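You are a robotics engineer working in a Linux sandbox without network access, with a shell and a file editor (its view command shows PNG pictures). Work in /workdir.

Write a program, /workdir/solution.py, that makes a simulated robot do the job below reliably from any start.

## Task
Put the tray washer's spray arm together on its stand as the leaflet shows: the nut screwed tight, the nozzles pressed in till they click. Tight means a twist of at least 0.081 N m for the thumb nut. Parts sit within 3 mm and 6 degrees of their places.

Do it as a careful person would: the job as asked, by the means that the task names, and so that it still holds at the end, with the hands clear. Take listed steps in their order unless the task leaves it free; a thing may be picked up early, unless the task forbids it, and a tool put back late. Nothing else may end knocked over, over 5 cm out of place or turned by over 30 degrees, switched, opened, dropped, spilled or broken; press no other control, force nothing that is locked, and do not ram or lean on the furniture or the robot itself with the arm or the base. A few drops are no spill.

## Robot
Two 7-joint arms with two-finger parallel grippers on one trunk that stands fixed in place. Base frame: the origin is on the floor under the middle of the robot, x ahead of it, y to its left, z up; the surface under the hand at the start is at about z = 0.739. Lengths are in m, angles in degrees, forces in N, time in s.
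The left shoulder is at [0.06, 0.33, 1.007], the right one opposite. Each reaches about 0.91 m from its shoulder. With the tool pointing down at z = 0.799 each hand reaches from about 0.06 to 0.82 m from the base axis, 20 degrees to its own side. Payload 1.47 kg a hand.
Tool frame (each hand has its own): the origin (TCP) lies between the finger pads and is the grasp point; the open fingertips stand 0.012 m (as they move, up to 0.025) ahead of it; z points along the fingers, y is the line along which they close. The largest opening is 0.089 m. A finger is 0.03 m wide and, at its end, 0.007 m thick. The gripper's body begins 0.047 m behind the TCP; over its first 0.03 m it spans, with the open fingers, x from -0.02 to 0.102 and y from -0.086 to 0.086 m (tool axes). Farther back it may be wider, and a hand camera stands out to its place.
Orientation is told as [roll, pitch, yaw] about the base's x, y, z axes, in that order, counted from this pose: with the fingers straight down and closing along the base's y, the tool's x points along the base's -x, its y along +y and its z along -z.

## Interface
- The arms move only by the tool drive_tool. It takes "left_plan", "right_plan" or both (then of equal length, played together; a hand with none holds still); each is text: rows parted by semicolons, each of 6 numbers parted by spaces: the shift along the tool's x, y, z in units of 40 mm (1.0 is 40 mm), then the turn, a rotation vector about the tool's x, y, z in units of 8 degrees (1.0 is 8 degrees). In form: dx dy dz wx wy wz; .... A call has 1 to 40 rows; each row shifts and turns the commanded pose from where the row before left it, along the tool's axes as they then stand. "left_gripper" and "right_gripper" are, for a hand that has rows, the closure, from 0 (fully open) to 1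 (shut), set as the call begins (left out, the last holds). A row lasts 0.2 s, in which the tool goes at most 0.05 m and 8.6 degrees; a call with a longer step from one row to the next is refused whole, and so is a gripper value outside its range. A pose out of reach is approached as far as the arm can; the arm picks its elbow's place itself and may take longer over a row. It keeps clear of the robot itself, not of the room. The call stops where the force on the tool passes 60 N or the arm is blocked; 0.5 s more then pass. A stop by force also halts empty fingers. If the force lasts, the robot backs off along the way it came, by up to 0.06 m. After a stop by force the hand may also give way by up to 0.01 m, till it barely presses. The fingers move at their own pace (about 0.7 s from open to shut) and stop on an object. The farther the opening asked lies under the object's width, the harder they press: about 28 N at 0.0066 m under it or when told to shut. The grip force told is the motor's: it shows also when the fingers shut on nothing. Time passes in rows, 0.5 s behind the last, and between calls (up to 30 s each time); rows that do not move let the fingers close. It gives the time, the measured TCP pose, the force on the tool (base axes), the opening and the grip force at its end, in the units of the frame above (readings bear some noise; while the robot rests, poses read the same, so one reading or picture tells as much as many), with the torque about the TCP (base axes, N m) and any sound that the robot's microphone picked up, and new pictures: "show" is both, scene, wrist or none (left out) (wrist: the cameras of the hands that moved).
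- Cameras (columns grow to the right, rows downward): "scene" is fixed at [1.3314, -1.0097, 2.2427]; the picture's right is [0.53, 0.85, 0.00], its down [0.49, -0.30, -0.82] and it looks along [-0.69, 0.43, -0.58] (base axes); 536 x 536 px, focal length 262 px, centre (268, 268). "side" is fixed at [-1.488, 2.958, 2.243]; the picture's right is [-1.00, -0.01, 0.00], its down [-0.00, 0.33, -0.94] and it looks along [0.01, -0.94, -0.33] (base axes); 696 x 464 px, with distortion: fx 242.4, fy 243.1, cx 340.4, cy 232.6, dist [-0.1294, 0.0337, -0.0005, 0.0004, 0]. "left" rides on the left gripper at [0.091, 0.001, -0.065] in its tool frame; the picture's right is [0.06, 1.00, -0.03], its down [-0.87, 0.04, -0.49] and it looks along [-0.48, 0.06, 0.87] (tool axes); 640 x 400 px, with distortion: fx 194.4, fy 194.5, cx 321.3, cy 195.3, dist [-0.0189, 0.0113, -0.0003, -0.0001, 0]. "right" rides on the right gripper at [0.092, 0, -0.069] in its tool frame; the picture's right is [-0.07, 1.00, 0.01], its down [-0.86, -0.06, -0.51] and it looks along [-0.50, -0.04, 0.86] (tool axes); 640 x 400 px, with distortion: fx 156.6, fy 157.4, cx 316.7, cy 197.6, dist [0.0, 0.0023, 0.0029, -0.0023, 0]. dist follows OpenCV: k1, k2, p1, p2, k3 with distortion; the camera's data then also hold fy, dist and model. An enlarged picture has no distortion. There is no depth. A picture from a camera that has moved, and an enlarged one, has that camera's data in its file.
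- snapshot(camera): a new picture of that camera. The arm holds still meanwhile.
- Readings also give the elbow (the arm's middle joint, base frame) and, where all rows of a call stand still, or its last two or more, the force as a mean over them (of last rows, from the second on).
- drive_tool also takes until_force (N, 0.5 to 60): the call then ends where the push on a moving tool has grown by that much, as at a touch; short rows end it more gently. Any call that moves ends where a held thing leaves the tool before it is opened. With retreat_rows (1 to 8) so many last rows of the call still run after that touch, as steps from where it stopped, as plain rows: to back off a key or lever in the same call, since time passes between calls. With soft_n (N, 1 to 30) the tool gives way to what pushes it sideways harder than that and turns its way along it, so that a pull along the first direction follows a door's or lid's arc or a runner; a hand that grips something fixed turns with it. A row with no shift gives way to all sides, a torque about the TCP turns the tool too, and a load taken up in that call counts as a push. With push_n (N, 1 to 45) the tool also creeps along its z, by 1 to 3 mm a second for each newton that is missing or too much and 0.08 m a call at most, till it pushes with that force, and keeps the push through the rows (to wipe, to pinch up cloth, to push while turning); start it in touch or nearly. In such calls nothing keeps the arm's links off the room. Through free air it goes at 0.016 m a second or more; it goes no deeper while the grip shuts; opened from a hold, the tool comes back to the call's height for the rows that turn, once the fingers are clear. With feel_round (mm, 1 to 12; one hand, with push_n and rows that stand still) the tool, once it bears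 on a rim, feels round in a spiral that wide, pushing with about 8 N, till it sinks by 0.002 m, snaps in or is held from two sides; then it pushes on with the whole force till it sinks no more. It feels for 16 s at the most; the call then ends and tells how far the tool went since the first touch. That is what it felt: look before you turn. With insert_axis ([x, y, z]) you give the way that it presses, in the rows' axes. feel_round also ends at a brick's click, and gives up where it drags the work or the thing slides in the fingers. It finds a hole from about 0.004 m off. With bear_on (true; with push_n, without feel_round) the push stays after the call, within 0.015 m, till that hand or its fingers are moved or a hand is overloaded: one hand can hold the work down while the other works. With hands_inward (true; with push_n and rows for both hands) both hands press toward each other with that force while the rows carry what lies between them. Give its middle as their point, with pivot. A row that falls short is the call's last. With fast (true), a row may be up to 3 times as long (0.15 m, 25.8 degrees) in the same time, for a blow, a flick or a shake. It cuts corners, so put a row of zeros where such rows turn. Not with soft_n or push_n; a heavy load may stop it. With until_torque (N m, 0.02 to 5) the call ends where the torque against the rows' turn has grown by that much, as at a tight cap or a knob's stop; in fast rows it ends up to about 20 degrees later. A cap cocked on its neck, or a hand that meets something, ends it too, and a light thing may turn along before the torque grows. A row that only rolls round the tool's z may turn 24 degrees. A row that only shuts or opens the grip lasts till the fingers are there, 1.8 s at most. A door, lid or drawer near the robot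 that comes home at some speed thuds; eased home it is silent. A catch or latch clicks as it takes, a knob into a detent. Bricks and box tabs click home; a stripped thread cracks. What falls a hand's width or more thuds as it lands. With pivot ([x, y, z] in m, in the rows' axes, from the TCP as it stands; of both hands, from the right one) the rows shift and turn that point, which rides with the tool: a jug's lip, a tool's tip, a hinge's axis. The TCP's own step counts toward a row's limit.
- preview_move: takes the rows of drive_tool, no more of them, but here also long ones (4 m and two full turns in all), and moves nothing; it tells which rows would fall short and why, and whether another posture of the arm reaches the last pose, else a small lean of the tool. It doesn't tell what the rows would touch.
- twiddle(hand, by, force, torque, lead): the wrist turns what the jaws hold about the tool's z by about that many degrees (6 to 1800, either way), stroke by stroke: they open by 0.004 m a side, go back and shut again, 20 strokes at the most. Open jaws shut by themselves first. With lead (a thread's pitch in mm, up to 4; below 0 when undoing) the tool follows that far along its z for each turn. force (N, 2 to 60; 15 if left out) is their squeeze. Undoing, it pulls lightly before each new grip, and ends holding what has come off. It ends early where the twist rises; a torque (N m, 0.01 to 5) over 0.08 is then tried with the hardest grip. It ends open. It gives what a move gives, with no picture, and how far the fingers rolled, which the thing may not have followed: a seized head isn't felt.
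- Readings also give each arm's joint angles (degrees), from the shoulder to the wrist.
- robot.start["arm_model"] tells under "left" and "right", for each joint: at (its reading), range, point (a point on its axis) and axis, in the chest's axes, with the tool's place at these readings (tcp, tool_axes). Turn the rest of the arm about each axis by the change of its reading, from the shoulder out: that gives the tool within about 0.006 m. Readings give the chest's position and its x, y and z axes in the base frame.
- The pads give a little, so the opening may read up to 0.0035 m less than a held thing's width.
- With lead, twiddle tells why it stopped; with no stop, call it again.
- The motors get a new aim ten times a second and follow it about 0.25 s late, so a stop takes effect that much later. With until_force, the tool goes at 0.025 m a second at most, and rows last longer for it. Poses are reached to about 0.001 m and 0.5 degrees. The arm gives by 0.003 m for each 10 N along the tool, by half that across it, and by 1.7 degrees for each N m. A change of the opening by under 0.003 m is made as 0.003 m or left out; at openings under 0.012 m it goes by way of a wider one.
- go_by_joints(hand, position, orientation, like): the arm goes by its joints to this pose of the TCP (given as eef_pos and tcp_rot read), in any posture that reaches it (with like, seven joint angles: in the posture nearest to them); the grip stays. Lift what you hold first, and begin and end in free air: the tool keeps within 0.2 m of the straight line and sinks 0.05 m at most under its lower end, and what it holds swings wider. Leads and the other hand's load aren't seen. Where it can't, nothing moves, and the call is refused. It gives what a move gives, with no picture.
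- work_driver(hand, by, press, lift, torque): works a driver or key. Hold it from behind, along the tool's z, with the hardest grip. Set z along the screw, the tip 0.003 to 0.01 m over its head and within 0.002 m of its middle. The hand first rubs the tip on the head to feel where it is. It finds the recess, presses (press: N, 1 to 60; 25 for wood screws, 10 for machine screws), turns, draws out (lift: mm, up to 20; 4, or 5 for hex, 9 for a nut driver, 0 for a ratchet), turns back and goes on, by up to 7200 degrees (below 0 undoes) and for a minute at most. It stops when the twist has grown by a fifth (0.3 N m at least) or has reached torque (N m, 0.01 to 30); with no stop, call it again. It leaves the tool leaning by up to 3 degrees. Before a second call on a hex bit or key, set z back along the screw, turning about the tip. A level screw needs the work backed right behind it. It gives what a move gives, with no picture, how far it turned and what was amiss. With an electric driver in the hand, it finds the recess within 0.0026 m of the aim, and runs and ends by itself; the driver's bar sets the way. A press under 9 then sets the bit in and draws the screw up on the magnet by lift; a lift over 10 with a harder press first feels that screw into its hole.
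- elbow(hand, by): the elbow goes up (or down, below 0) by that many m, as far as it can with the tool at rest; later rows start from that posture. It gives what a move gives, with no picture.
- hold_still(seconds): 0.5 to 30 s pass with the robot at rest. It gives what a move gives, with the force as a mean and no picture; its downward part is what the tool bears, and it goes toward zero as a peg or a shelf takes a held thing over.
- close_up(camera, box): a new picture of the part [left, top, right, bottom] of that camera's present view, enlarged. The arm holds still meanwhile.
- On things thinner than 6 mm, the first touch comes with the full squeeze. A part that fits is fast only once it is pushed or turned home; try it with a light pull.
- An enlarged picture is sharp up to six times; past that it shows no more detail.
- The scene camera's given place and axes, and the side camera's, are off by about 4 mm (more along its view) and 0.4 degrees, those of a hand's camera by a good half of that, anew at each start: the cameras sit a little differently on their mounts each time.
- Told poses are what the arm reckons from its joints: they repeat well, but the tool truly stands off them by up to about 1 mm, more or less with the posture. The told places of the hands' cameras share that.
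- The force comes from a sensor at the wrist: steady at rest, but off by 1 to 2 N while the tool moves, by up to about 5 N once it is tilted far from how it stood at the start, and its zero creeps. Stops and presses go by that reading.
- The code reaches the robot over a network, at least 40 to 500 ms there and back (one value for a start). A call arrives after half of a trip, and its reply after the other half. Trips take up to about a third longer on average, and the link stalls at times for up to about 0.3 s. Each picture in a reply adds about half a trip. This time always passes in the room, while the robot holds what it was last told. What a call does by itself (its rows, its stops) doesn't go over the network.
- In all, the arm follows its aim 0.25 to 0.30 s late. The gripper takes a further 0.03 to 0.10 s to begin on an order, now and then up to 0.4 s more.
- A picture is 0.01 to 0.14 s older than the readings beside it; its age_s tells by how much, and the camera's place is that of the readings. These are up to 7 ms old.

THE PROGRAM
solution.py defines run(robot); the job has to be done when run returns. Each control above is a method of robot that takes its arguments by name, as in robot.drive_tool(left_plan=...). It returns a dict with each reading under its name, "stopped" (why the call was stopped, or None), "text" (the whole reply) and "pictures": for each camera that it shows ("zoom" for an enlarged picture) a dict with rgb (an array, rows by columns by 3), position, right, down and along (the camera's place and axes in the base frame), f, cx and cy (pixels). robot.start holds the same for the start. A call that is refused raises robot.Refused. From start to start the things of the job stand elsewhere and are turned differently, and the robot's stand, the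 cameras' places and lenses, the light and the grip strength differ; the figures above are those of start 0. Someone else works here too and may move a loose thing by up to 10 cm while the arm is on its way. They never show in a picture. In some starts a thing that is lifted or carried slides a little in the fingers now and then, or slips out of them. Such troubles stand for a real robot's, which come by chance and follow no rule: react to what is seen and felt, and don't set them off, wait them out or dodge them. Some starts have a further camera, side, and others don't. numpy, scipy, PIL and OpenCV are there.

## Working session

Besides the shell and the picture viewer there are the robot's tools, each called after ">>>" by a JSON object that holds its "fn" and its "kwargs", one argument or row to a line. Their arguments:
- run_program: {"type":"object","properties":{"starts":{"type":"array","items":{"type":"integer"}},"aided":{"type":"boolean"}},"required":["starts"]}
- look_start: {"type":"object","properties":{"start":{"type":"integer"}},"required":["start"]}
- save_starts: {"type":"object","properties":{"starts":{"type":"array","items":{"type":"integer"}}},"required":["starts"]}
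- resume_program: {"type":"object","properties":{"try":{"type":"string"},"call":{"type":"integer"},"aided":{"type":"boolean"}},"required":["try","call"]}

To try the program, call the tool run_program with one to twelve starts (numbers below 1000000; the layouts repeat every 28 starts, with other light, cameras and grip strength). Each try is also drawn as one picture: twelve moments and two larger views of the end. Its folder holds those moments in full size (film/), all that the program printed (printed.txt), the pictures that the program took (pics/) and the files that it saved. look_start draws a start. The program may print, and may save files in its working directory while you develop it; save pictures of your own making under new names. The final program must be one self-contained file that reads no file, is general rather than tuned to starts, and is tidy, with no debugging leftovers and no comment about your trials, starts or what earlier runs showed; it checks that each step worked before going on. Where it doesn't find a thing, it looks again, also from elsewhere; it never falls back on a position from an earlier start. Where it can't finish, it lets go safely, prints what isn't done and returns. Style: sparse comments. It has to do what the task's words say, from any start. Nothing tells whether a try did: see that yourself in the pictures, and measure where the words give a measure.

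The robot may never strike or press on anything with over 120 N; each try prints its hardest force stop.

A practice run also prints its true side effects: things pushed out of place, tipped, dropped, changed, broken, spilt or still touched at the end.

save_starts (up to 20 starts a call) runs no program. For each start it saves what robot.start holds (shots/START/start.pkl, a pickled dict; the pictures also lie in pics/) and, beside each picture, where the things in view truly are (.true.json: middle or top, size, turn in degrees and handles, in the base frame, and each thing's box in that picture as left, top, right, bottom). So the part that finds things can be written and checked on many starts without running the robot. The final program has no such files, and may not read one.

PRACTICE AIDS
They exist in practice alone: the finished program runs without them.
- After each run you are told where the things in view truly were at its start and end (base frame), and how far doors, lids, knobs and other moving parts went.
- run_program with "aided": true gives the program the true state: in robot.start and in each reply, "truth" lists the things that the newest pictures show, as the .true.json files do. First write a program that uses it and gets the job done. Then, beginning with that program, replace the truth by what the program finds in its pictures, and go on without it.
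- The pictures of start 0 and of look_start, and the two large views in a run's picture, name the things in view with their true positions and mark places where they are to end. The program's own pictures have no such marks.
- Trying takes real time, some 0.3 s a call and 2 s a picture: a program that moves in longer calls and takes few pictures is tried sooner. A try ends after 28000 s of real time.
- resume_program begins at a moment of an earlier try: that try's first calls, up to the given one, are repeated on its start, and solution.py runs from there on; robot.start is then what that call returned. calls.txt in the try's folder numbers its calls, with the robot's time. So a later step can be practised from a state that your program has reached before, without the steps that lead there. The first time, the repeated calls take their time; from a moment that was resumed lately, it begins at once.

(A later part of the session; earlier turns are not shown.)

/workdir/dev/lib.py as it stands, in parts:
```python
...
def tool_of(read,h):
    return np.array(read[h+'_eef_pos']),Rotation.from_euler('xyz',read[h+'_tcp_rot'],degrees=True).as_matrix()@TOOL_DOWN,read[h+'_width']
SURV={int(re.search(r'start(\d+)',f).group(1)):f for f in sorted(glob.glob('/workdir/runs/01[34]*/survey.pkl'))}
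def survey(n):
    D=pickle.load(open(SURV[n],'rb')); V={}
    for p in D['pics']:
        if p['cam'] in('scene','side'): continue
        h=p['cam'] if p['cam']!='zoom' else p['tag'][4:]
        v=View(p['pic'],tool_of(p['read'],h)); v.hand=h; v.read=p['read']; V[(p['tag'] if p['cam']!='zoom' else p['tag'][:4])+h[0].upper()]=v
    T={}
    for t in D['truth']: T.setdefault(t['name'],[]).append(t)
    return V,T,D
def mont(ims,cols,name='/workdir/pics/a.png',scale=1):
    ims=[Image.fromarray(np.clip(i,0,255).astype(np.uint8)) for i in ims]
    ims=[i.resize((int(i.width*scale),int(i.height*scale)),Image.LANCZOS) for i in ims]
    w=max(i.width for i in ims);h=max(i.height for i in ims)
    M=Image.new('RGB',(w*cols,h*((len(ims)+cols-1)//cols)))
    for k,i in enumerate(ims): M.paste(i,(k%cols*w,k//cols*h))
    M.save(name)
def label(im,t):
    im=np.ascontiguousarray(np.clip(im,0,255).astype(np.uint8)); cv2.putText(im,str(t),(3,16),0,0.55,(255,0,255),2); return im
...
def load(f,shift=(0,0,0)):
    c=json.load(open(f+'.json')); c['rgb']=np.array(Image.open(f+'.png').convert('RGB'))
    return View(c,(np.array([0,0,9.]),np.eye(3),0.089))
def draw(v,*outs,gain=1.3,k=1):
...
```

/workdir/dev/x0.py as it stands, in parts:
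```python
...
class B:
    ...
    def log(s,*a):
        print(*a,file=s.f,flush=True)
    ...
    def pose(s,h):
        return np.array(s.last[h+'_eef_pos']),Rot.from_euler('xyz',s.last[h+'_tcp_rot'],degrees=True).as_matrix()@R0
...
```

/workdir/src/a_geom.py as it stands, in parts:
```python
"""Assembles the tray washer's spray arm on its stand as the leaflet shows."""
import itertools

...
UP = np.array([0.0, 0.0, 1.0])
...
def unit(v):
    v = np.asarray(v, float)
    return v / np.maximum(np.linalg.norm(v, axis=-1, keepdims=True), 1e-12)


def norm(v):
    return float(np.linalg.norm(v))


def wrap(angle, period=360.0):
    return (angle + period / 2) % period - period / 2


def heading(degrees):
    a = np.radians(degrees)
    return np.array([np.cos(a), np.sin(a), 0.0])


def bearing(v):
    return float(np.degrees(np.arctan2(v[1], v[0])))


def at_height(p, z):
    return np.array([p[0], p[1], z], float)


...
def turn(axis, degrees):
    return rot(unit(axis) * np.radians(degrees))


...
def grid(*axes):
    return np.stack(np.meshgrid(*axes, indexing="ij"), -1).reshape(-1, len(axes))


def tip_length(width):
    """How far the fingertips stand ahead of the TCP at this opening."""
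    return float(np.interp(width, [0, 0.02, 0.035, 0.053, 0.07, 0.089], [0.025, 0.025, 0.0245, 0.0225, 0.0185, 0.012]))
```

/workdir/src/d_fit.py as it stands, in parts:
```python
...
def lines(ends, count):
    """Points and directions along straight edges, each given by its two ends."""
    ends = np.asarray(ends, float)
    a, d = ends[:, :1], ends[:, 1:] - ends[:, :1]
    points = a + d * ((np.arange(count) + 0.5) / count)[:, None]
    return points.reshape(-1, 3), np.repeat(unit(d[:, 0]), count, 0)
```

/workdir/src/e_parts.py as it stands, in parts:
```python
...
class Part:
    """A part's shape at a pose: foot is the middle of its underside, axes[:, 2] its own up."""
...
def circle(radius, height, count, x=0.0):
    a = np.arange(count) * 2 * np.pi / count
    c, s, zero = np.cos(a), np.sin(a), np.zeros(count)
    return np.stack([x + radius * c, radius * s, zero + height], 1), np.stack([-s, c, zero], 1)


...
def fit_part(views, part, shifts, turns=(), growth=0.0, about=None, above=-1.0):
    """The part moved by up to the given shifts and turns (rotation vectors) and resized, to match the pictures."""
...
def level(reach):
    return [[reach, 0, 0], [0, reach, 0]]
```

View /workdir/pics/a.png

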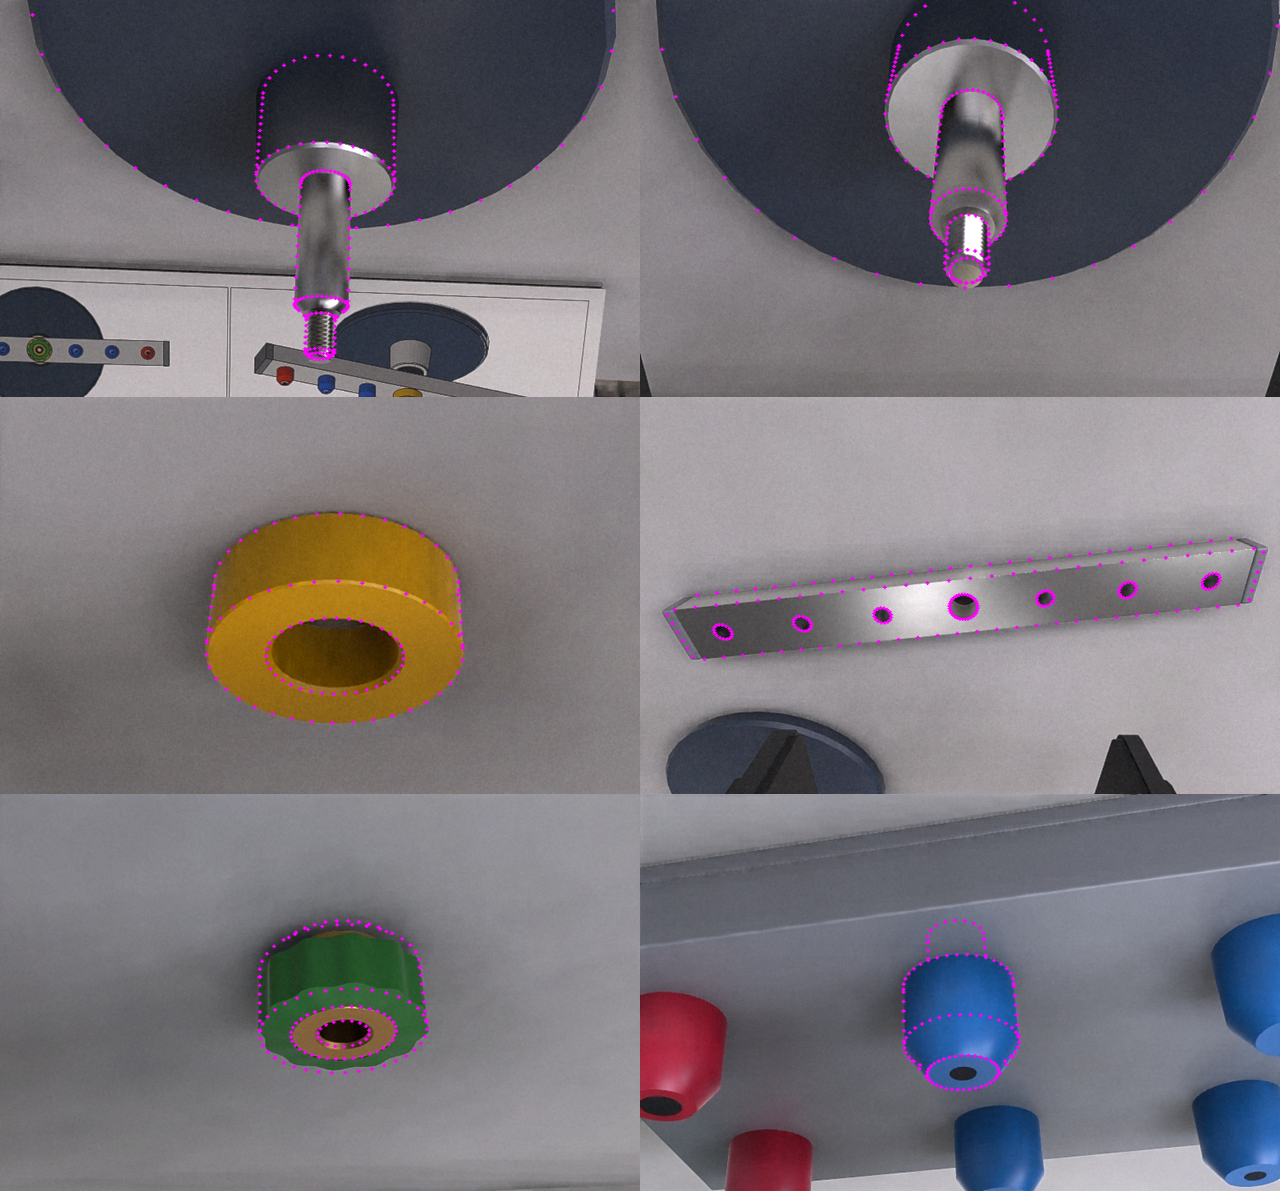

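```bash
cd /workdir && cat > src/c_view.py <<'E'


# ---------------------------------------------------------------- pictures

HUES = {"red": (-3, 24), "yellow": (48, 13), "green": (118, 42), "blue": (214, 22)}


def ramp(value, low, high):
    return np.clip((value - low) / (high - low), 0, 1)


class Colours:
    """Lightness, hue and saturation of log colours, against the plain background among the samples."""

    def __init__(self, tone, samples):
        tint = samples - samples.mean(1, keepdims=True)
        plain = samples[np.argsort(np.abs(tint - np.median(tint, 0)).sum(1))[:int(0.85 * len(samples))]]
        plain = plain[np.argsort(plain.mean(1))[int(0.45 * len(plain)):int(0.85 * len(plain))]]
        r, g, b = np.moveaxis(tone - np.median(plain, 0), -1, 0)
        warm, lime = r - (g + b) / 2, (g - b) * 0.866
        self.light = (r + g + b) / 3
        self.hue = np.degrees(np.arctan2(lime, warm))
        self.saturation = np.hypot(warm, lime)

    def like(self, name):
        if name == "black":
            return ramp(-self.light, 0.25, 0.55) * ramp(self.saturation, 0.22, 0.12)
        if name == "stand":
            return ramp(-self.light, 0.15, 0.35) * ramp(self.saturation * np.cos(np.radians(self.hue - 216)), 0.04, 0.1) \
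                * ramp(self.saturation, 0.55, 0.4)
        hue, spread = HUES[name]
        return ramp(self.saturation, *((0.15, 0.3) if name == "green" else (0.26, 0.42))) \
            * ramp(np.abs(wrap(self.hue - hue)), 1.3 * spread, 0.7 * spread)


class Camera:
    def __init__(self, picture):
        self.height, self.width = np.shape(picture["rgb"])[:2]
        self.origin = np.array(picture["position"], float)
        self.axes = np.array([picture["right"], picture["down"], picture["along"]], float)
        self.f = np.array([picture["f"], picture.get("fy", picture["f"])], float)
        self.centre = np.array([picture["cx"], picture["cy"]], float) - 0.5
        self.dist = np.array(picture.get("dist", np.zeros(5)), float)

    def carried(self, old, new):
        camera, R = copy.copy(self), new[1] @ old[1].T
        camera.origin, camera.axes = new[0] + R @ (self.origin - old[0]), self.axes @ R.T
        return camera

    def distort(self, xy):
        if not self.dist.any():
            return xy
        k1, k2, p1, p2, k3 = self.dist
        x, y = xy[..., 0], xy[..., 1]
        r2 = np.minimum(x * x + y * y, 7.0)
        gain = 1 + r2 * (k1 + r2 * (k2 + r2 * k3))
        return np.stack([x * gain + 2 * p1 * x * y + p2 * (r2 + 2 * x * x),
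                         y * gain + p1 * (r2 + 2 * y * y) + 2 * p2 * x * y], -1)

    def project(self, points):
        c = (np.asarray(points) - self.origin) @ self.axes.T
        pixels = self.distort(c[..., :2] / np.maximum(c[..., 2:], 1e-3)) * self.f + self.centre
        ahead = np.hypot(c[..., 0], c[..., 1]) < 3.5 * c[..., 2]
        return np.where(ahead[..., None], pixels, -1e4)

    def frames(self, points, border=4):
        pixels = self.project(points)
        return ((pixels > border) & (pixels < np.array([self.width, self.height]) - border)).all(-1)


class View(Camera):
    """A hand's picture. mount_error is in tool axes; open is 1 where nothing is known to block the view."""

    def __init__(self, picture, pose, opening, mount_error=(0, 0, 0)):
        super().__init__(picture)
        self.pose, self.opening = pose, opening
        self.origin += pose[1] @ np.asarray(mount_error, float)
        self.tone = cv2.GaussianBlur(np.log(np.asarray(picture["rgb"], np.float32) + 12), (0, 0), 0.8)
        self.open = np.ones((self.height, self.width), np.float32)
        self.mask_gripper()
        self.colours = Colours(self.tone, self.tone[::4, ::4][self.open[::4, ::4] >= self.open[::4, ::4].mean()])

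    @staticmethod
    def sample(image, pixels):
        pixels = np.asarray(pixels, np.float32)
        flat = pixels.reshape(-1, 2)
        padded = np.vstack([flat, np.zeros((1024 - len(flat) % 1024, 2), np.float32)]).reshape(-1, 1024, 2)
        values = cv2.remap(np.asarray(image, np.float32), padded, None, cv2.INTER_LINEAR)
        return values.reshape((-1,) + image.shape[2:])[:len(flat)].reshape(pixels.shape[:-1] + image.shape[2:])

    def shows(self, points):
        return self.sample(self.open, self.project(points)) > 0.99

    def hull(self, points):
        mask = np.zeros((self.height, self.width), np.uint8)
        pixels = self.project(points).reshape(-1, 2)
        pixels = pixels[pixels[:, 0] > -9e3]
        if len(pixels) > 2:
            cv2.fillConvexPoly(mask, cv2.convexHull(np.round(pixels).astype(np.int32)), 1)
        return mask > 0

    def without(self, *bodies):
        view = copy.copy(self)
        for points in bodies:
            view.open = view.open * ~self.hull(points)
        return view

    def mask_gripper(self):
        (p, R), w, tip = self.pose, self.opening / 2, tip_length(self.opening)
        body = self.hull(p + grid([-0.02, 0.05], np.linspace(-0.045, 0.045, 9), [-0.062, -0.054]) @ R.T)
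        self.open[np.maximum.accumulate(body, 0)] = 0
        for s in (-1, 1):
            for box in (grid([-0.016, 0.016], s * np.array([w, w + 0.009]), [tip + 0.001, -0.03]),
                        grid([-0.016, 0.016], s * np.array([w, w + 0.015]), [tip - 0.017, -0.03]),
                        grid([-0.02, 0.02], s * np.linspace(w, w + 0.04, 5), [tip - 0.04, -0.06])):
                self.open[self.hull(p + box @ R.T)] = 0
E
sed -i 's/^import itertools/import copy\nimport itertools/; /cKDTree/d' src/a_geom.py
cat > src/f_find.py <<'E'


# ---------------------------------------------------------------- searching the table

class Area:
    """A level grid onto which pictures are laid, so that what lies at that height agrees between them."""

    def __init__(self, centre=(0.65, 0.0), half=(0.42, 0.68), cell=0.003):
        xs, ys = (np.arange(c - h, c + h, cell) for c, h in zip(centre, np.broadcast_to(half, 2)))
        self.cell = cell
        self.points = grid(xs, ys, [0.0]).reshape(len(xs), len(ys), 3)

    def layers(self, views, z, image_of):
        """Each view's image on the grid, with the weight that it deserves there."""
        for view in views:
            points = self.points + UP * z
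            pixels = view.project(points)
            distance = np.linalg.norm(points - view.origin, axis=-1)
            steep = ramp((view.origin[2] - z) / distance, 0.3, 0.75)
            weight = (view.sample(view.open, pixels) > 0.99) * steep * (0.5 / np.maximum(distance, 0.3))
            yield view.sample(image_of(view), pixels), weight.astype(np.float32)

    def blend(self, views, z, image_of, treat=lambda layer: layer):
        total, weights = 0.0, 0.08
        for layer, weight in self.layers(views, z, image_of):
            total, weights = total + treat(layer) * weight, weights + weight
        return total / weights

    def disc(self, radius, hole=-1.0):
        n = int(radius / self.cell)
        r = np.hypot(*np.mgrid[-n:n + 1, -n:n + 1]) * self.cell
        return ((r <= radius) & (r > hole)).astype(np.uint8)

    def mean(self, layer, radius, hole=-1.0):
        kernel = self.disc(radius, hole).astype(np.float32)
        return cv2.filter2D(layer, -1, kernel / kernel.sum())

    def shifted(self, layer, offset):
        return np.roll(layer, [-int(round(d / self.cell)) for d in offset[:2]], (0, 1))

    def peaks(self, score, least, apart):
        """The best places, best first, as (score, point)."""
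        score, found = score.copy(), []
        while score.max() > least and len(found) < 8:
            point = self.points[np.unravel_index(score.argmax(), score.shape)]
            found.append((float(score.max()), point))
            score[np.linalg.norm(self.points - point, axis=-1) < apart] = least
        return found


def spot_stands(views, table):
    area = Area(cell=0.005)
    slate = area.blend(views, table + 0.01, lambda view: view.colours.like("stand"))
    score = area.mean(slate, 0.08, 0.04) - area.mean(slate, 0.115, 0.095)
    return [(s, at_height(p, table)) for s, p in area.peaks(score, 0.3, 0.12)]


def spot_parts(views, area, name, z):
    """Blobs of that part's colour and size whose middle is at height z."""
    radius = WIDTH[KIND[name]] * MM / 2

    def small(layer):
        return layer - cv2.morphologyEx(layer, cv2.MORPH_OPEN, area.disc(radius + 0.009))

    blobs = area.blend(views, z, lambda view: view.colours.like(name), small)
    score = area.mean(blobs, radius) - 1.5 * area.mean(blobs, radius + 0.018, radius + 0.011)
    return [(s, at_height(p, z)) for s, p in area.peaks(score, 0.2, 0.025)]


def spot_bar(views, area, z, scale):
    """The best row of seven dark holes at height z, as (score, middle, yaw)."""
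    def holes(layer):
        core = cv2.GaussianBlur(layer, (0, 0), 0.002 / area.cell)
        around = np.sort([area.shifted(core, heading(a) * 0.011) for a in range(0, 360, 45)], 0)
        return ramp(around[1] - core, 0.01, 0.15)

    found = area.blend(views, z, lambda view: view.colours.light,
                       lambda layer: cv2.dilate(holes(layer), area.disc(0.0035)))
    found = cv2.GaussianBlur(found, (0, 0), 1.0)
    best = (0.0, None, None)
    for yaw in np.arange(0, 180, 1.5):
        way = heading(yaw) * MM * scale
        row = [area.shifted(found, way * x) for x in SOCKETS]
        gaps = sum(area.shifted(found, way * x) for x in range(-120, 121, 48))
        score = (sum(row) + found - gaps + 2 * sum(np.minimum(row[i], row[5 - i]) for i in range(3))) / 13
        if score.max() > best[0]:
            best = (float(score.max()), at_height(area.points[np.unravel_index(score.argmax(), score.shape)], z), yaw)
    return best


def spot_clutter(views, table):
    """Points that fill the tall coloured things on the table."""
    cell, heights = 0.02, np.arange(0.045, 0.2, 0.02)
    points = Area(half=(0.46, 0.7), cell=cell).points[:, :, None] + UP * (table + heights)[:, None]
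    seen, filled = 0, 0
    for view in views:
        vivid = cv2.morphologyEx((view.colours.saturation > 0.38).astype(np.float32), cv2.MORPH_CLOSE, np.ones((7, 7)))
        shown = view.shows(points)
        seen, filled = seen + shown, filled + (shown & (view.sample(vivid, view.project(points)) > 0.5))
    solid = (seen >= 3) & (filled >= 0.85 * seen)
    labels, count = ndimage.label(solid)
    grounded = [i for i in range(1, count + 1) if (labels[:, :, 0] == i).sum() >= 5]
    solid = np.maximum.accumulate(np.isin(labels, grounded)[:, :, ::-1], 2)[:, :, ::-1]
    shell = solid & ~ndimage.binary_erosion(solid)
    return np.vstack([points[shell], points[:, :, 0][solid[:, :, 0]] - UP * 0.025])
E
python3 - <<'E'
s=open('/workdir/dev/lib.py').read()
s=s.replace("v=View(p['pic'],tool_of(p['read'],h));","t=tool_of(p['read'],h); v=View(p['pic'],t[:2],t[2]); v.rgb=np.float32(p['pic']['rgb']);")
s=s.replace("return View(c,(np.array([0,0,9.]),np.eye(3),0.089))","v=View(c,(np.array([0,0,9.]),np.eye(3)),0.089); v.rgb=np.float32(c['rgb']); return v")
open('/workdir/dev/lib.py','w').write(s)
E
cat > /tmp/t.py <<'E'
exec(open('/workdir/dev/lib.py').read())
def sheet(x,z):
    n=heading(x[2]); r=heading(x[2]+90); up=UP*np.cos(np.radians(30))-n*np.sin(np.radians(30))
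    return lambda uv: at_height(x,z)+x[3]*((np.asarray(uv)[...,:1]-.5)*r+(1-np.asarray(uv)[...,1:])*.722*up)
ims=[]
def go(vs,x0,z,v):
    def out(x,view):
        S=sheet(x,z); c=S([[0,0],[1,0],[1,1],[0,1]])
        p,t=lines([(c[i],c[(i+1)%4]) for i in range(4)],16); return p,t,True
    x,q=fit(vs,out,x0,[.012,.012,2,.015],(1,.6,.4,.15)); print(x,q)
    S=sheet(x,z); P=S(grid(np.linspace(0,1,500),np.linspace(0,1,700))[:,::-1].reshape(500,700,2))
    im=label(v.sample(v.rgb,v.project(P))*1.3,'')
    for i in range(1,20):
        im[:8 if i%2 else 16,i*35]=(255,0,0); im[i*25,:8 if i%2 else 16]=(255,0,0)
    ims.append(im)
v=load('/workdir/runs/004_start0/pics/008_zoom')
V,T,D=survey(28)
go([v]+[V[k] for k in V if k[:4]in('zoom','yaw4','yaw5')],[.968-.095,.02,179,.42],.739,v)
V,T,D=survey(29); go([V[k] for k in V if k[:4]in('zoom','yaw4','yaw5')],[.919-.095,.043,181,.42],T['spindle stand'][0]['foot_top_z'][0],V['yaw4L'])
V,T,D=survey(52); L=T['leaflet'][0]
for k in ('yaw180L','yaw180R'): go([V[k] for k in V if k[:3]=='yaw'],[L['centre'][0]+.0925,L['centre'][1]-.005,-2.5,.407],T['spindle stand'][0]['foot_top_z'][0],V[k])
mont(ims,2)
E
python3 /tmp/t.py
```

```text
[  0.8694   0.0227 178.6492   0.4482] 0.522357165813446
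[  0.82     0.0419 180.5447   0.44  ] 0.6801875233650208
[ 0.4521 -0.0287 -2.4648  0.4079] 0.5584222674369812
[ 0.4521 -0.0287 -2.4648  0.4079] 0.5584222674369812
```

View /workdir/pics/a.png

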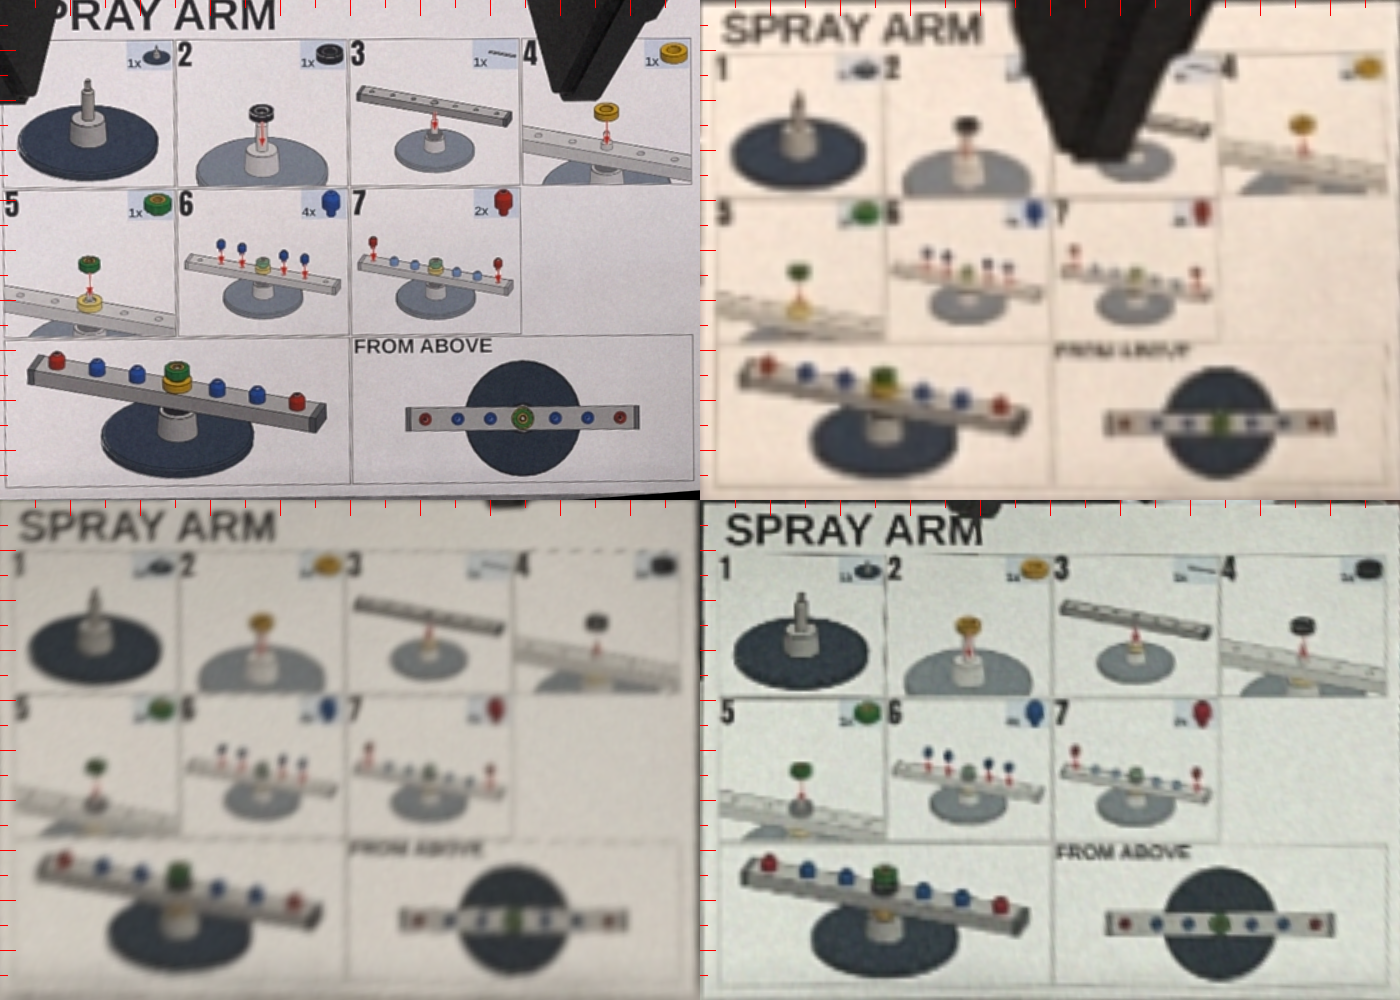

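```bash
cd /workdir && cat > src/g_leaflet.py <<'E'


# ---------------------------------------------------------------- the leaflet

class Leaflet:
    """A sheet leaning back on its prop. Places on it are (across, down), each from 0 to 1."""

    DISCS = [(0.14, 0.308, 0.096, 0.072), (0.262, 0.88, 0.106, 0.076), (0.742, 0.845, 0.08, 0.111)]
    INK = {0.31: (0.08, 0.2), 0.78: (0.742,), 0.91: (0.2, 0.32, 0.742)}
    PAPER = {0.31: (0.265, 0.52, 0.71), 0.55: (0.8, 0.92), 0.78: (0.47, 0.6, 0.9), 0.91: (0.08, 0.44, 0.6, 0.9)}

    def __init__(self, x, y, facing, width, table):
        self.pose, self.table = (x, y, facing, width), table
        self.foot, self.front = np.array([x, y, table]), heading(facing)
        self.across = heading(facing + 90) * width
        self.up = (UP * 0.866 - self.front * 0.5) * 0.722 * width
        self.normal = unit(np.cross(self.across, self.up))
        self.corners = self.at([[0, 0], [1, 0], [1, 1], [0, 1]])
        self.heel = self.at([[0, 1], [1, 1]]) - self.front * 0.46 * width

    def at(self, places):
        places = np.asarray(places, float)
        return self.foot + (places[..., :1] - 0.5) * self.across + (1 - places[..., 1:]) * self.up

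    def solid(self):
        sheet = self.at(grid(np.linspace(0, 1, 29), np.linspace(0, 1, 21)))
        back = sheet + np.outer((sheet[:, 2] - self.table) / self.up[2] - 1, self.corners[3] - self.heel[0])
        ends = np.r_[:21, -21:0]
        return np.vstack([sheet, back[::2]] + [sheet[ends] + (back - sheet)[ends] * t for t in np.arange(1, 8) / 8])

    def outline(self):
        edges = [lines(list(zip(self.corners, np.roll(self.corners, 1, 0))), 12)]
        ring, along = (a[:, :2] for a in circle(1, 0, 32))
        for u, v, *radii in self.DISCS:
            points = self.at((u, v) + ring * radii)
            edges.append((points, unit(self.at((u, v) + (ring + along) * radii) - points)))
        return tuple(np.vstack(a) for a in zip(*edges)) + (True,)

    def fitted(self, views, reach):
        views = [view for view in views if self.faces(view) > 0.2] or views
        pose, quality = fit(views, lambda x, view: Leaflet(*x, self.table).outline(), self.pose,
                            [reach, reach, 250 * reach, 1.5 * reach], (1, 0.6, 0.3, 0.15))
        return Leaflet(*pose, self.table), quality

    def faces(self, camera):
        return float(unit(camera.origin - self.at([0.5, 0.6])) @ self.normal)

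    @classmethod
    def spot(cls, views, table):
        """The leaflet whose drawings and edges match the pictures best, or None."""
        area, guesses = Area(cell=0.006), []
        for width in (0.385, 0.415, 0.445):
            rows = {v: table + (1 - v) * 0.625 * width for v in cls.PAPER}
            light = {v: area.blend(views, z, lambda view: ramp(view.colours.light, -0.6, 0.2) - 0.5)
                     for v, z in rows.items()}
            for facing in range(0, 360, 4):
                sheet = cls(0, 0, facing, width, 0)
                ink, paper = (np.mean([area.shifted(light[v], sheet.at([u, v])) for v in marks for u in marks[v]], 0)
                              for marks in (cls.INK, cls.PAPER))
                best = np.unravel_index((paper - ink).argmax(), ink.shape)
                guesses.append((float((paper - ink)[best]), *area.points[best][:2], facing, width))
        fits = [cls(*guess[1:], table).fitted(views, 0.014) for guess in sorted(guesses)[-5:]]
        leaflet, quality = max(fits, key=lambda found: found[1])
        return leaflet if quality > 0.3 else None

    def read(self, view):
        """The rings in order, the nozzle colours in order and each socket's colour; None if unclear."""
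        paper = self.at(grid(np.linspace(0.03, 0.97, 30), np.linspace(0.12, 0.97, 20)))
        paper = view.sample(view.tone, view.project(paper))[view.shows(paper)]
        if len(paper) < 400:
            return None

        def vote(names, places):
            patch = grid(np.linspace(-0.016, 0.016, 15), np.linspace(-0.025, 0.025, 17))
            points = self.at(np.asarray(places)[:, None] + patch)
            colours = Colours(view.sample(view.tone, view.project(points)), paper)
            shares = [float((colours.like(name) * view.shows(points)).mean()) for name in names]
            return names[int(np.argmax(shares))] if max(shares) > 2.5 * min(shares) + 0.02 else None

        rings = [vote(("yellow", "black"), [(u, 0.248), (u + 0.095, 0.136)]) for u in (0.38, 0.86)]
        order = [vote(("red", "blue"), [(u, 0.424)]) for u in (0.477, 0.717)]
        sockets = [vote(("red", "blue"), [(0.263 + 0.0553 * k, 0.772 + 0.0134 * k), (0.742 + 0.0453 * k, 0.845)])
                   for k in (-3, -2, -1, 1, 2, 3)]
        clear = None not in rings + order + sockets and rings[0] != rings[1] and order[0] != order[1]
        return (rings, order, sockets) if clear else None
E
cat > /tmp/t.py <<'E'
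exec(open('/workdir/dev/lib.py').read())
NM={'yellow':'yellow bearing ring','black':'black bearing ring','green':'thumb nut','red':'red nozzle','blue':'blue nozzle'}
for n in (list(map(int,sys.argv[1:])) or SURV):
    V,T,D=survey(n); t0=time.time()
    vs=[V[k] for k in V if k[:3] in('yaw','zoo')]
    L=Leaflet.spot(vs,.74); 
    if L is None: print(n,'NO LEAFLET'); continue
    ms=[v.without(np.vstack([L.corners,L.heel])) for v in vs]
    c=spot_stands(ms,.74); ts=T['spindle stand'][0]
    st,q=fit_part(ms,Part('stand',c[0][1],1.01),np.eye(3)*.012,growth=.05); z=st.foot[2]
    L,ql=Leaflet(*L.pose,z).fitted(vs,.008)
    rd=[L.fitted([v],.004)[0].read(v) for v in vs]
    print(n,'leaf',np.round(L.pose,3),'%.2f'%ql,[''.join(x[0] for x in sum(r,[])) for r in rd if r],'stand',[round(s,2) for s,p in c],'%.2f'%q,((st.foot-at_height(ts['centre'],ts['foot_top_z'][0]))*1e3).round(1),'%.3f/%.3f'%(st.scale,ts['size'][0]/.17))
    o='   '
    for k,nm in NM.items():
        c=spot_parts(ms,Area(),k,z+(.025 if KIND[k]=='nozzle' else .007))
        e=[min(norm((p-t['centre'])[:2]) for t in T[nm]) for s,p in c]
        o+=k+' '+' '.join('%.2f%s'%(s,'' if d<.008 else '!(%.2f %.2f)'%tuple(p[:2])) for (s,p),d in list(zip(c,e))[:len(T[nm])+1])+(' MISSING' if sum(d<.008 for d in e)<len(T[nm]) else '')+' | '
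    s,p,yaw=spot_bar(ms,Area(),z+.0195,st.scale); tb=T['spray arm'][0]
    b,q=fit_part(ms,Part('bar',at_height(p,z),st.scale,turn(UP,yaw)),level(.008),[UP*.04])
    print(o,'bar %.2f q%.2f e%.0f %.1f'%(s,q,1e3*norm(b.middle-tb['centre']),wrap(bearing(b.axes[:,0])-tb['yaw'],180)),len(spot_clutter(ms,z)),'%.0fs'%(time.time()-t0),flush=True)
E
python3 /tmp/t.py
```

```text
28 leaf [  0.865   0.024 179.046   0.453] 0.58 [] stand [0.95] 0.49 [-2.1  1.7  0.8] 0.991/1.000
   yellow 0.97 0.20!(1.07 0.57) | black 0.93 0.38!(1.07 0.68) | green 0.67 | red 0.88 0.88 | blue 0.92 0.91 0.90 0.90 |  bar 0.91 q0.59 e1 -0.0 563 3s
29 leaf [  0.82    0.043 180.299   0.441] 0.65 ['bybrrbbbbr'] stand [0.94, 0.39] 0.45 [-3.3  1.4 -0.3] 1.045/1.053
   yellow 0.95 | black 0.96 0.54!(1.07 0.31) | green 0.64 | red 0.86 0.84 | blue 0.90 0.88 0.88 0.87 |  bar 0.91 q0.52 e2 -0.2 592 3s
31 leaf [  0.861  -0.14  175.97    0.409] 0.49 ['bybrrbbbbr'] stand [0.93] 0.41 [-6.3 -1.3  5.4] 1.010/1.024
   yellow 0.91 | black 0.93 0.38!(0.49 -0.03) | green 0.58 | red 0.83 0.83 0.45!(0.99 0.37) | blue 0.86 0.84 0.83 0.82 |  bar 0.80 q0.46 e7 0.5 591 3s
32 leaf [  0.504   0.071 354.079   0.437] 0.47 ['ybbrrbbbbr'] stand [0.89] 0.46 [ 1.3 -0.1 -1.9] 1.022/1.012
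   yellow 0.88 0.28!(1.07 0.60) | black 0.89 0.52!(0.76 -0.42) | green 0.45 | red 0.78 0.75 0.35!(0.35 -0.51) | blue 0.79 0.78 0.74 0.72 |  bar 0.68 q0.49 e2 0.1 544 3s
34 leaf [ 0.48  -0.051  9.66   0.414] 0.58 ['ybbrrbbbbr'] stand [0.94] 0.44 [-0.9 -0.4 -0.8] 1.017/1.029
   yellow 0.96 0.53!(0.31 -0.60) | black 0.93 0.52!(0.59 0.19) | green 0.64 | red 0.85 0.82 0.26!(0.97 0.62) | blue 0.88 0.86 0.84 0.84 |  bar 0.69 q0.55 e2 0.1 471 4s
35 leaf [ 0.431 -0.002 -0.729  0.416] 0.48 [] stand [0.92] 0.43 [ 0.9  0.3 -6. ] 1.036/1.029
   yellow 0.87 0.28!(0.97 0.68) | black 0.94 0.56!(0.76 -0.29) | green 0.53 | red 0.80 0.77 0.39!(0.98 0.63) | blue 0.79 0.79 0.76 0.73 |  bar 0.73 q0.40 e6 -1.1 557 3s
36 leaf [  0.504   0.071 348.537   0.385] 0.51 ['ybbrrbbbbr', 'ybbrrbbbbr'] stand [0.86] 0.47 [-2.9 -1.6  5.3] 1.030/1.047
   yellow 0.83 0.51!(1.03 0.62) | black 0.93!(0.62 -0.37) 0.45!(0.68 0.29) MISSING | green 0.46 | red 0.80 0.78 | blue 0.85 0.84 0.83 0.78 |  bar 0.62 q0.50 e8 0.3 210 3s
38 leaf [ 0.523 -0.112  2.656  0.415] 0.49 ['ybbrrbbbbr'] stand [0.94, 0.38] 0.46 [-2.1 -2.4  3. ] 0.981/0.988
   yellow 0.75 0.26!(0.91 0.65) | black 0.89 0.55!(0.79 -0.29) | green 0.50 | red 0.65 0.60 0.37!(0.92 0.64) | blue 0.72 0.69 0.68 0.65 |  bar 0.68 q0.45 e6 0.5 329 3s
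39 leaf [ 0.501 -0.04  -1.292  0.398] 0.59 ['ybbrrbbbbr'] stand [0.93, 0.37] 0.50 [-0.1  1.5  3.8] 0.968/0.976
   yellow 0.86 0.40!(0.97 0.54) | black 0.90 0.53!(0.69 0.25) | green 0.56 | red 0.80 0.77 0.23!(1.00 0.52) | blue 0.87 0.86 0.82 0.78 0.29!(0.48 0.39) |  bar 0.86 q0.60 e5 0.4 446 4s
42 leaf [ 0.482 -0.041  7.948  0.393] 0.50 ['ybbrrbbbbr'] stand [0.82] 0.44 [-3.2 -1.   6.7] 1.023/1.029
   yellow 0.77 0.49!(0.84 0.55) | black 0.87 0.45!(0.83 -0.14) | green 0.40 | red 0.68 0.64 | blue 0.66 0.65 0.65 0.60 |  bar 0.59 q0.50 e9 -0.2 405 4s
44 leaf [  0.92    0.036 169.297   0.394] 0.61 [] stand [0.94, 0.39] 0.46 [-1.5 -0.3 -0.5] 1.008/1.024
   yellow 0.95 0.29!(1.04 0.53) | black 0.95 0.41!(0.60 0.31) | green 0.60 | red 0.91 0.89 | blue 0.95 0.94 0.92 0.92 |  bar 0.94 q0.64 e2 0.1 702 3s
45 leaf [ 0.541 -0.02  -2.426  0.418] 0.55 ['ybbrrbbbbr', 'ybbrrbbbbr'] stand [0.87] 0.48 [-1.8  1.2  2.9] 0.993/0.994
   yellow 0.80 0.28!(1.04 0.68) | black 0.87!(0.64 -0.33) 0.57!(0.77 -0.06) MISSING | green 0.52 | red 0.71 0.71 0.46!(0.93 0.64) | blue 0.81 0.77 0.77 0.74 |  bar 0.78 q0.51 e3 1.3 500 4s
46 leaf [0.407 0.015 3.301 0.392] 0.66 ['ybbrrbbbbr'] stand [0.96] 0.43 [-2.9 -0.5  1.6] 1.011/1.012
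   yellow 0.82 0.32!(0.96 0.64) | black 0.95 0.56!(0.75 -0.24) | green 0.58 | red 0.82 0.81 0.33!(0.29 -0.49) | blue 0.85 0.84 0.84 0.83 |  bar 0.86 q0.51 e5 0.7 586 3s
47 leaf [ 0.51  -0.009  2.92   0.441] 0.48 ['ybbrrbbbbr', 'ybbrrbbbbr'] stand [0.91] 0.39 [-1.4 -6.5  4. ] 0.987/0.988
   yellow 0.87 | black 0.86 0.53!(0.81 -0.20) | green 0.42 | red 0.75 0.73!(0.68 0.33) MISSING | blue 0.76!(0.75 0.33) 0.75 0.73 0.72!(0.78 0.30) MISSING |  bar 0.68 q0.39 e6 -0.5 534 4s
49 leaf [0.438 0.016 8.159 0.411] 0.65 ['ybbrrbbbbr'] stand [0.95] 0.51 [ 0.3 -1.2  0.7] 0.996/0.994
   yellow 0.89 0.30!(1.05 0.68) | black 0.95 0.59!(0.78 -0.21) | green 0.50 | red 0.80 0.78 | blue 0.84 0.84 0.80 0.77 |  bar 0.77 q0.52 e2 0.6 520 3s
50 leaf [  0.471   0.05  349.584   0.398] 0.66 [] stand [0.91] 0.50 [-0.1 -0.7 -1.5] 1.021/1.024
   yellow 0.89 0.40!(0.97 0.57) | black 0.96 0.55!(0.81 -0.06) | green 0.57 | red 0.94 0.93 | blue 0.90 0.90 0.89 0.88 |  bar 0.84 q0.61 e2 0.0 456 4s
52 leaf [  0.451  -0.031 357.097   0.411] 0.56 ['ybbrrbbbbr', 'ybbrrbbbbr', 'ybbrrbbbbr'] stand [0.95] 0.40 [ 0.7 -2.6 -0.6] 0.994/0.988
   yellow 0.82 0.32!(1.00 0.64) | black 0.93 0.56!(0.64 0.24) | green 0.50 | red 0.75 0.70 0.28!(0.99 0.59) | blue 0.77 0.71 0.69 0.69 |  bar 0.61 q0.44 e8 0.8 496 3s
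55 leaf [  0.845   0.047 169.268   0.447] 0.63 ['bybrrbbbbr'] stand [0.92] 0.46 [ 1.9  2.1 -2.5] 1.018/1.018
   yellow 0.91 | black 0.84 0.42!(0.63 0.47) | green 0.66 | red 0.83 0.81 | blue 0.87 0.84 0.82 0.82 |  bar 0.87 q0.53 e4 0.0 1019 3s
```

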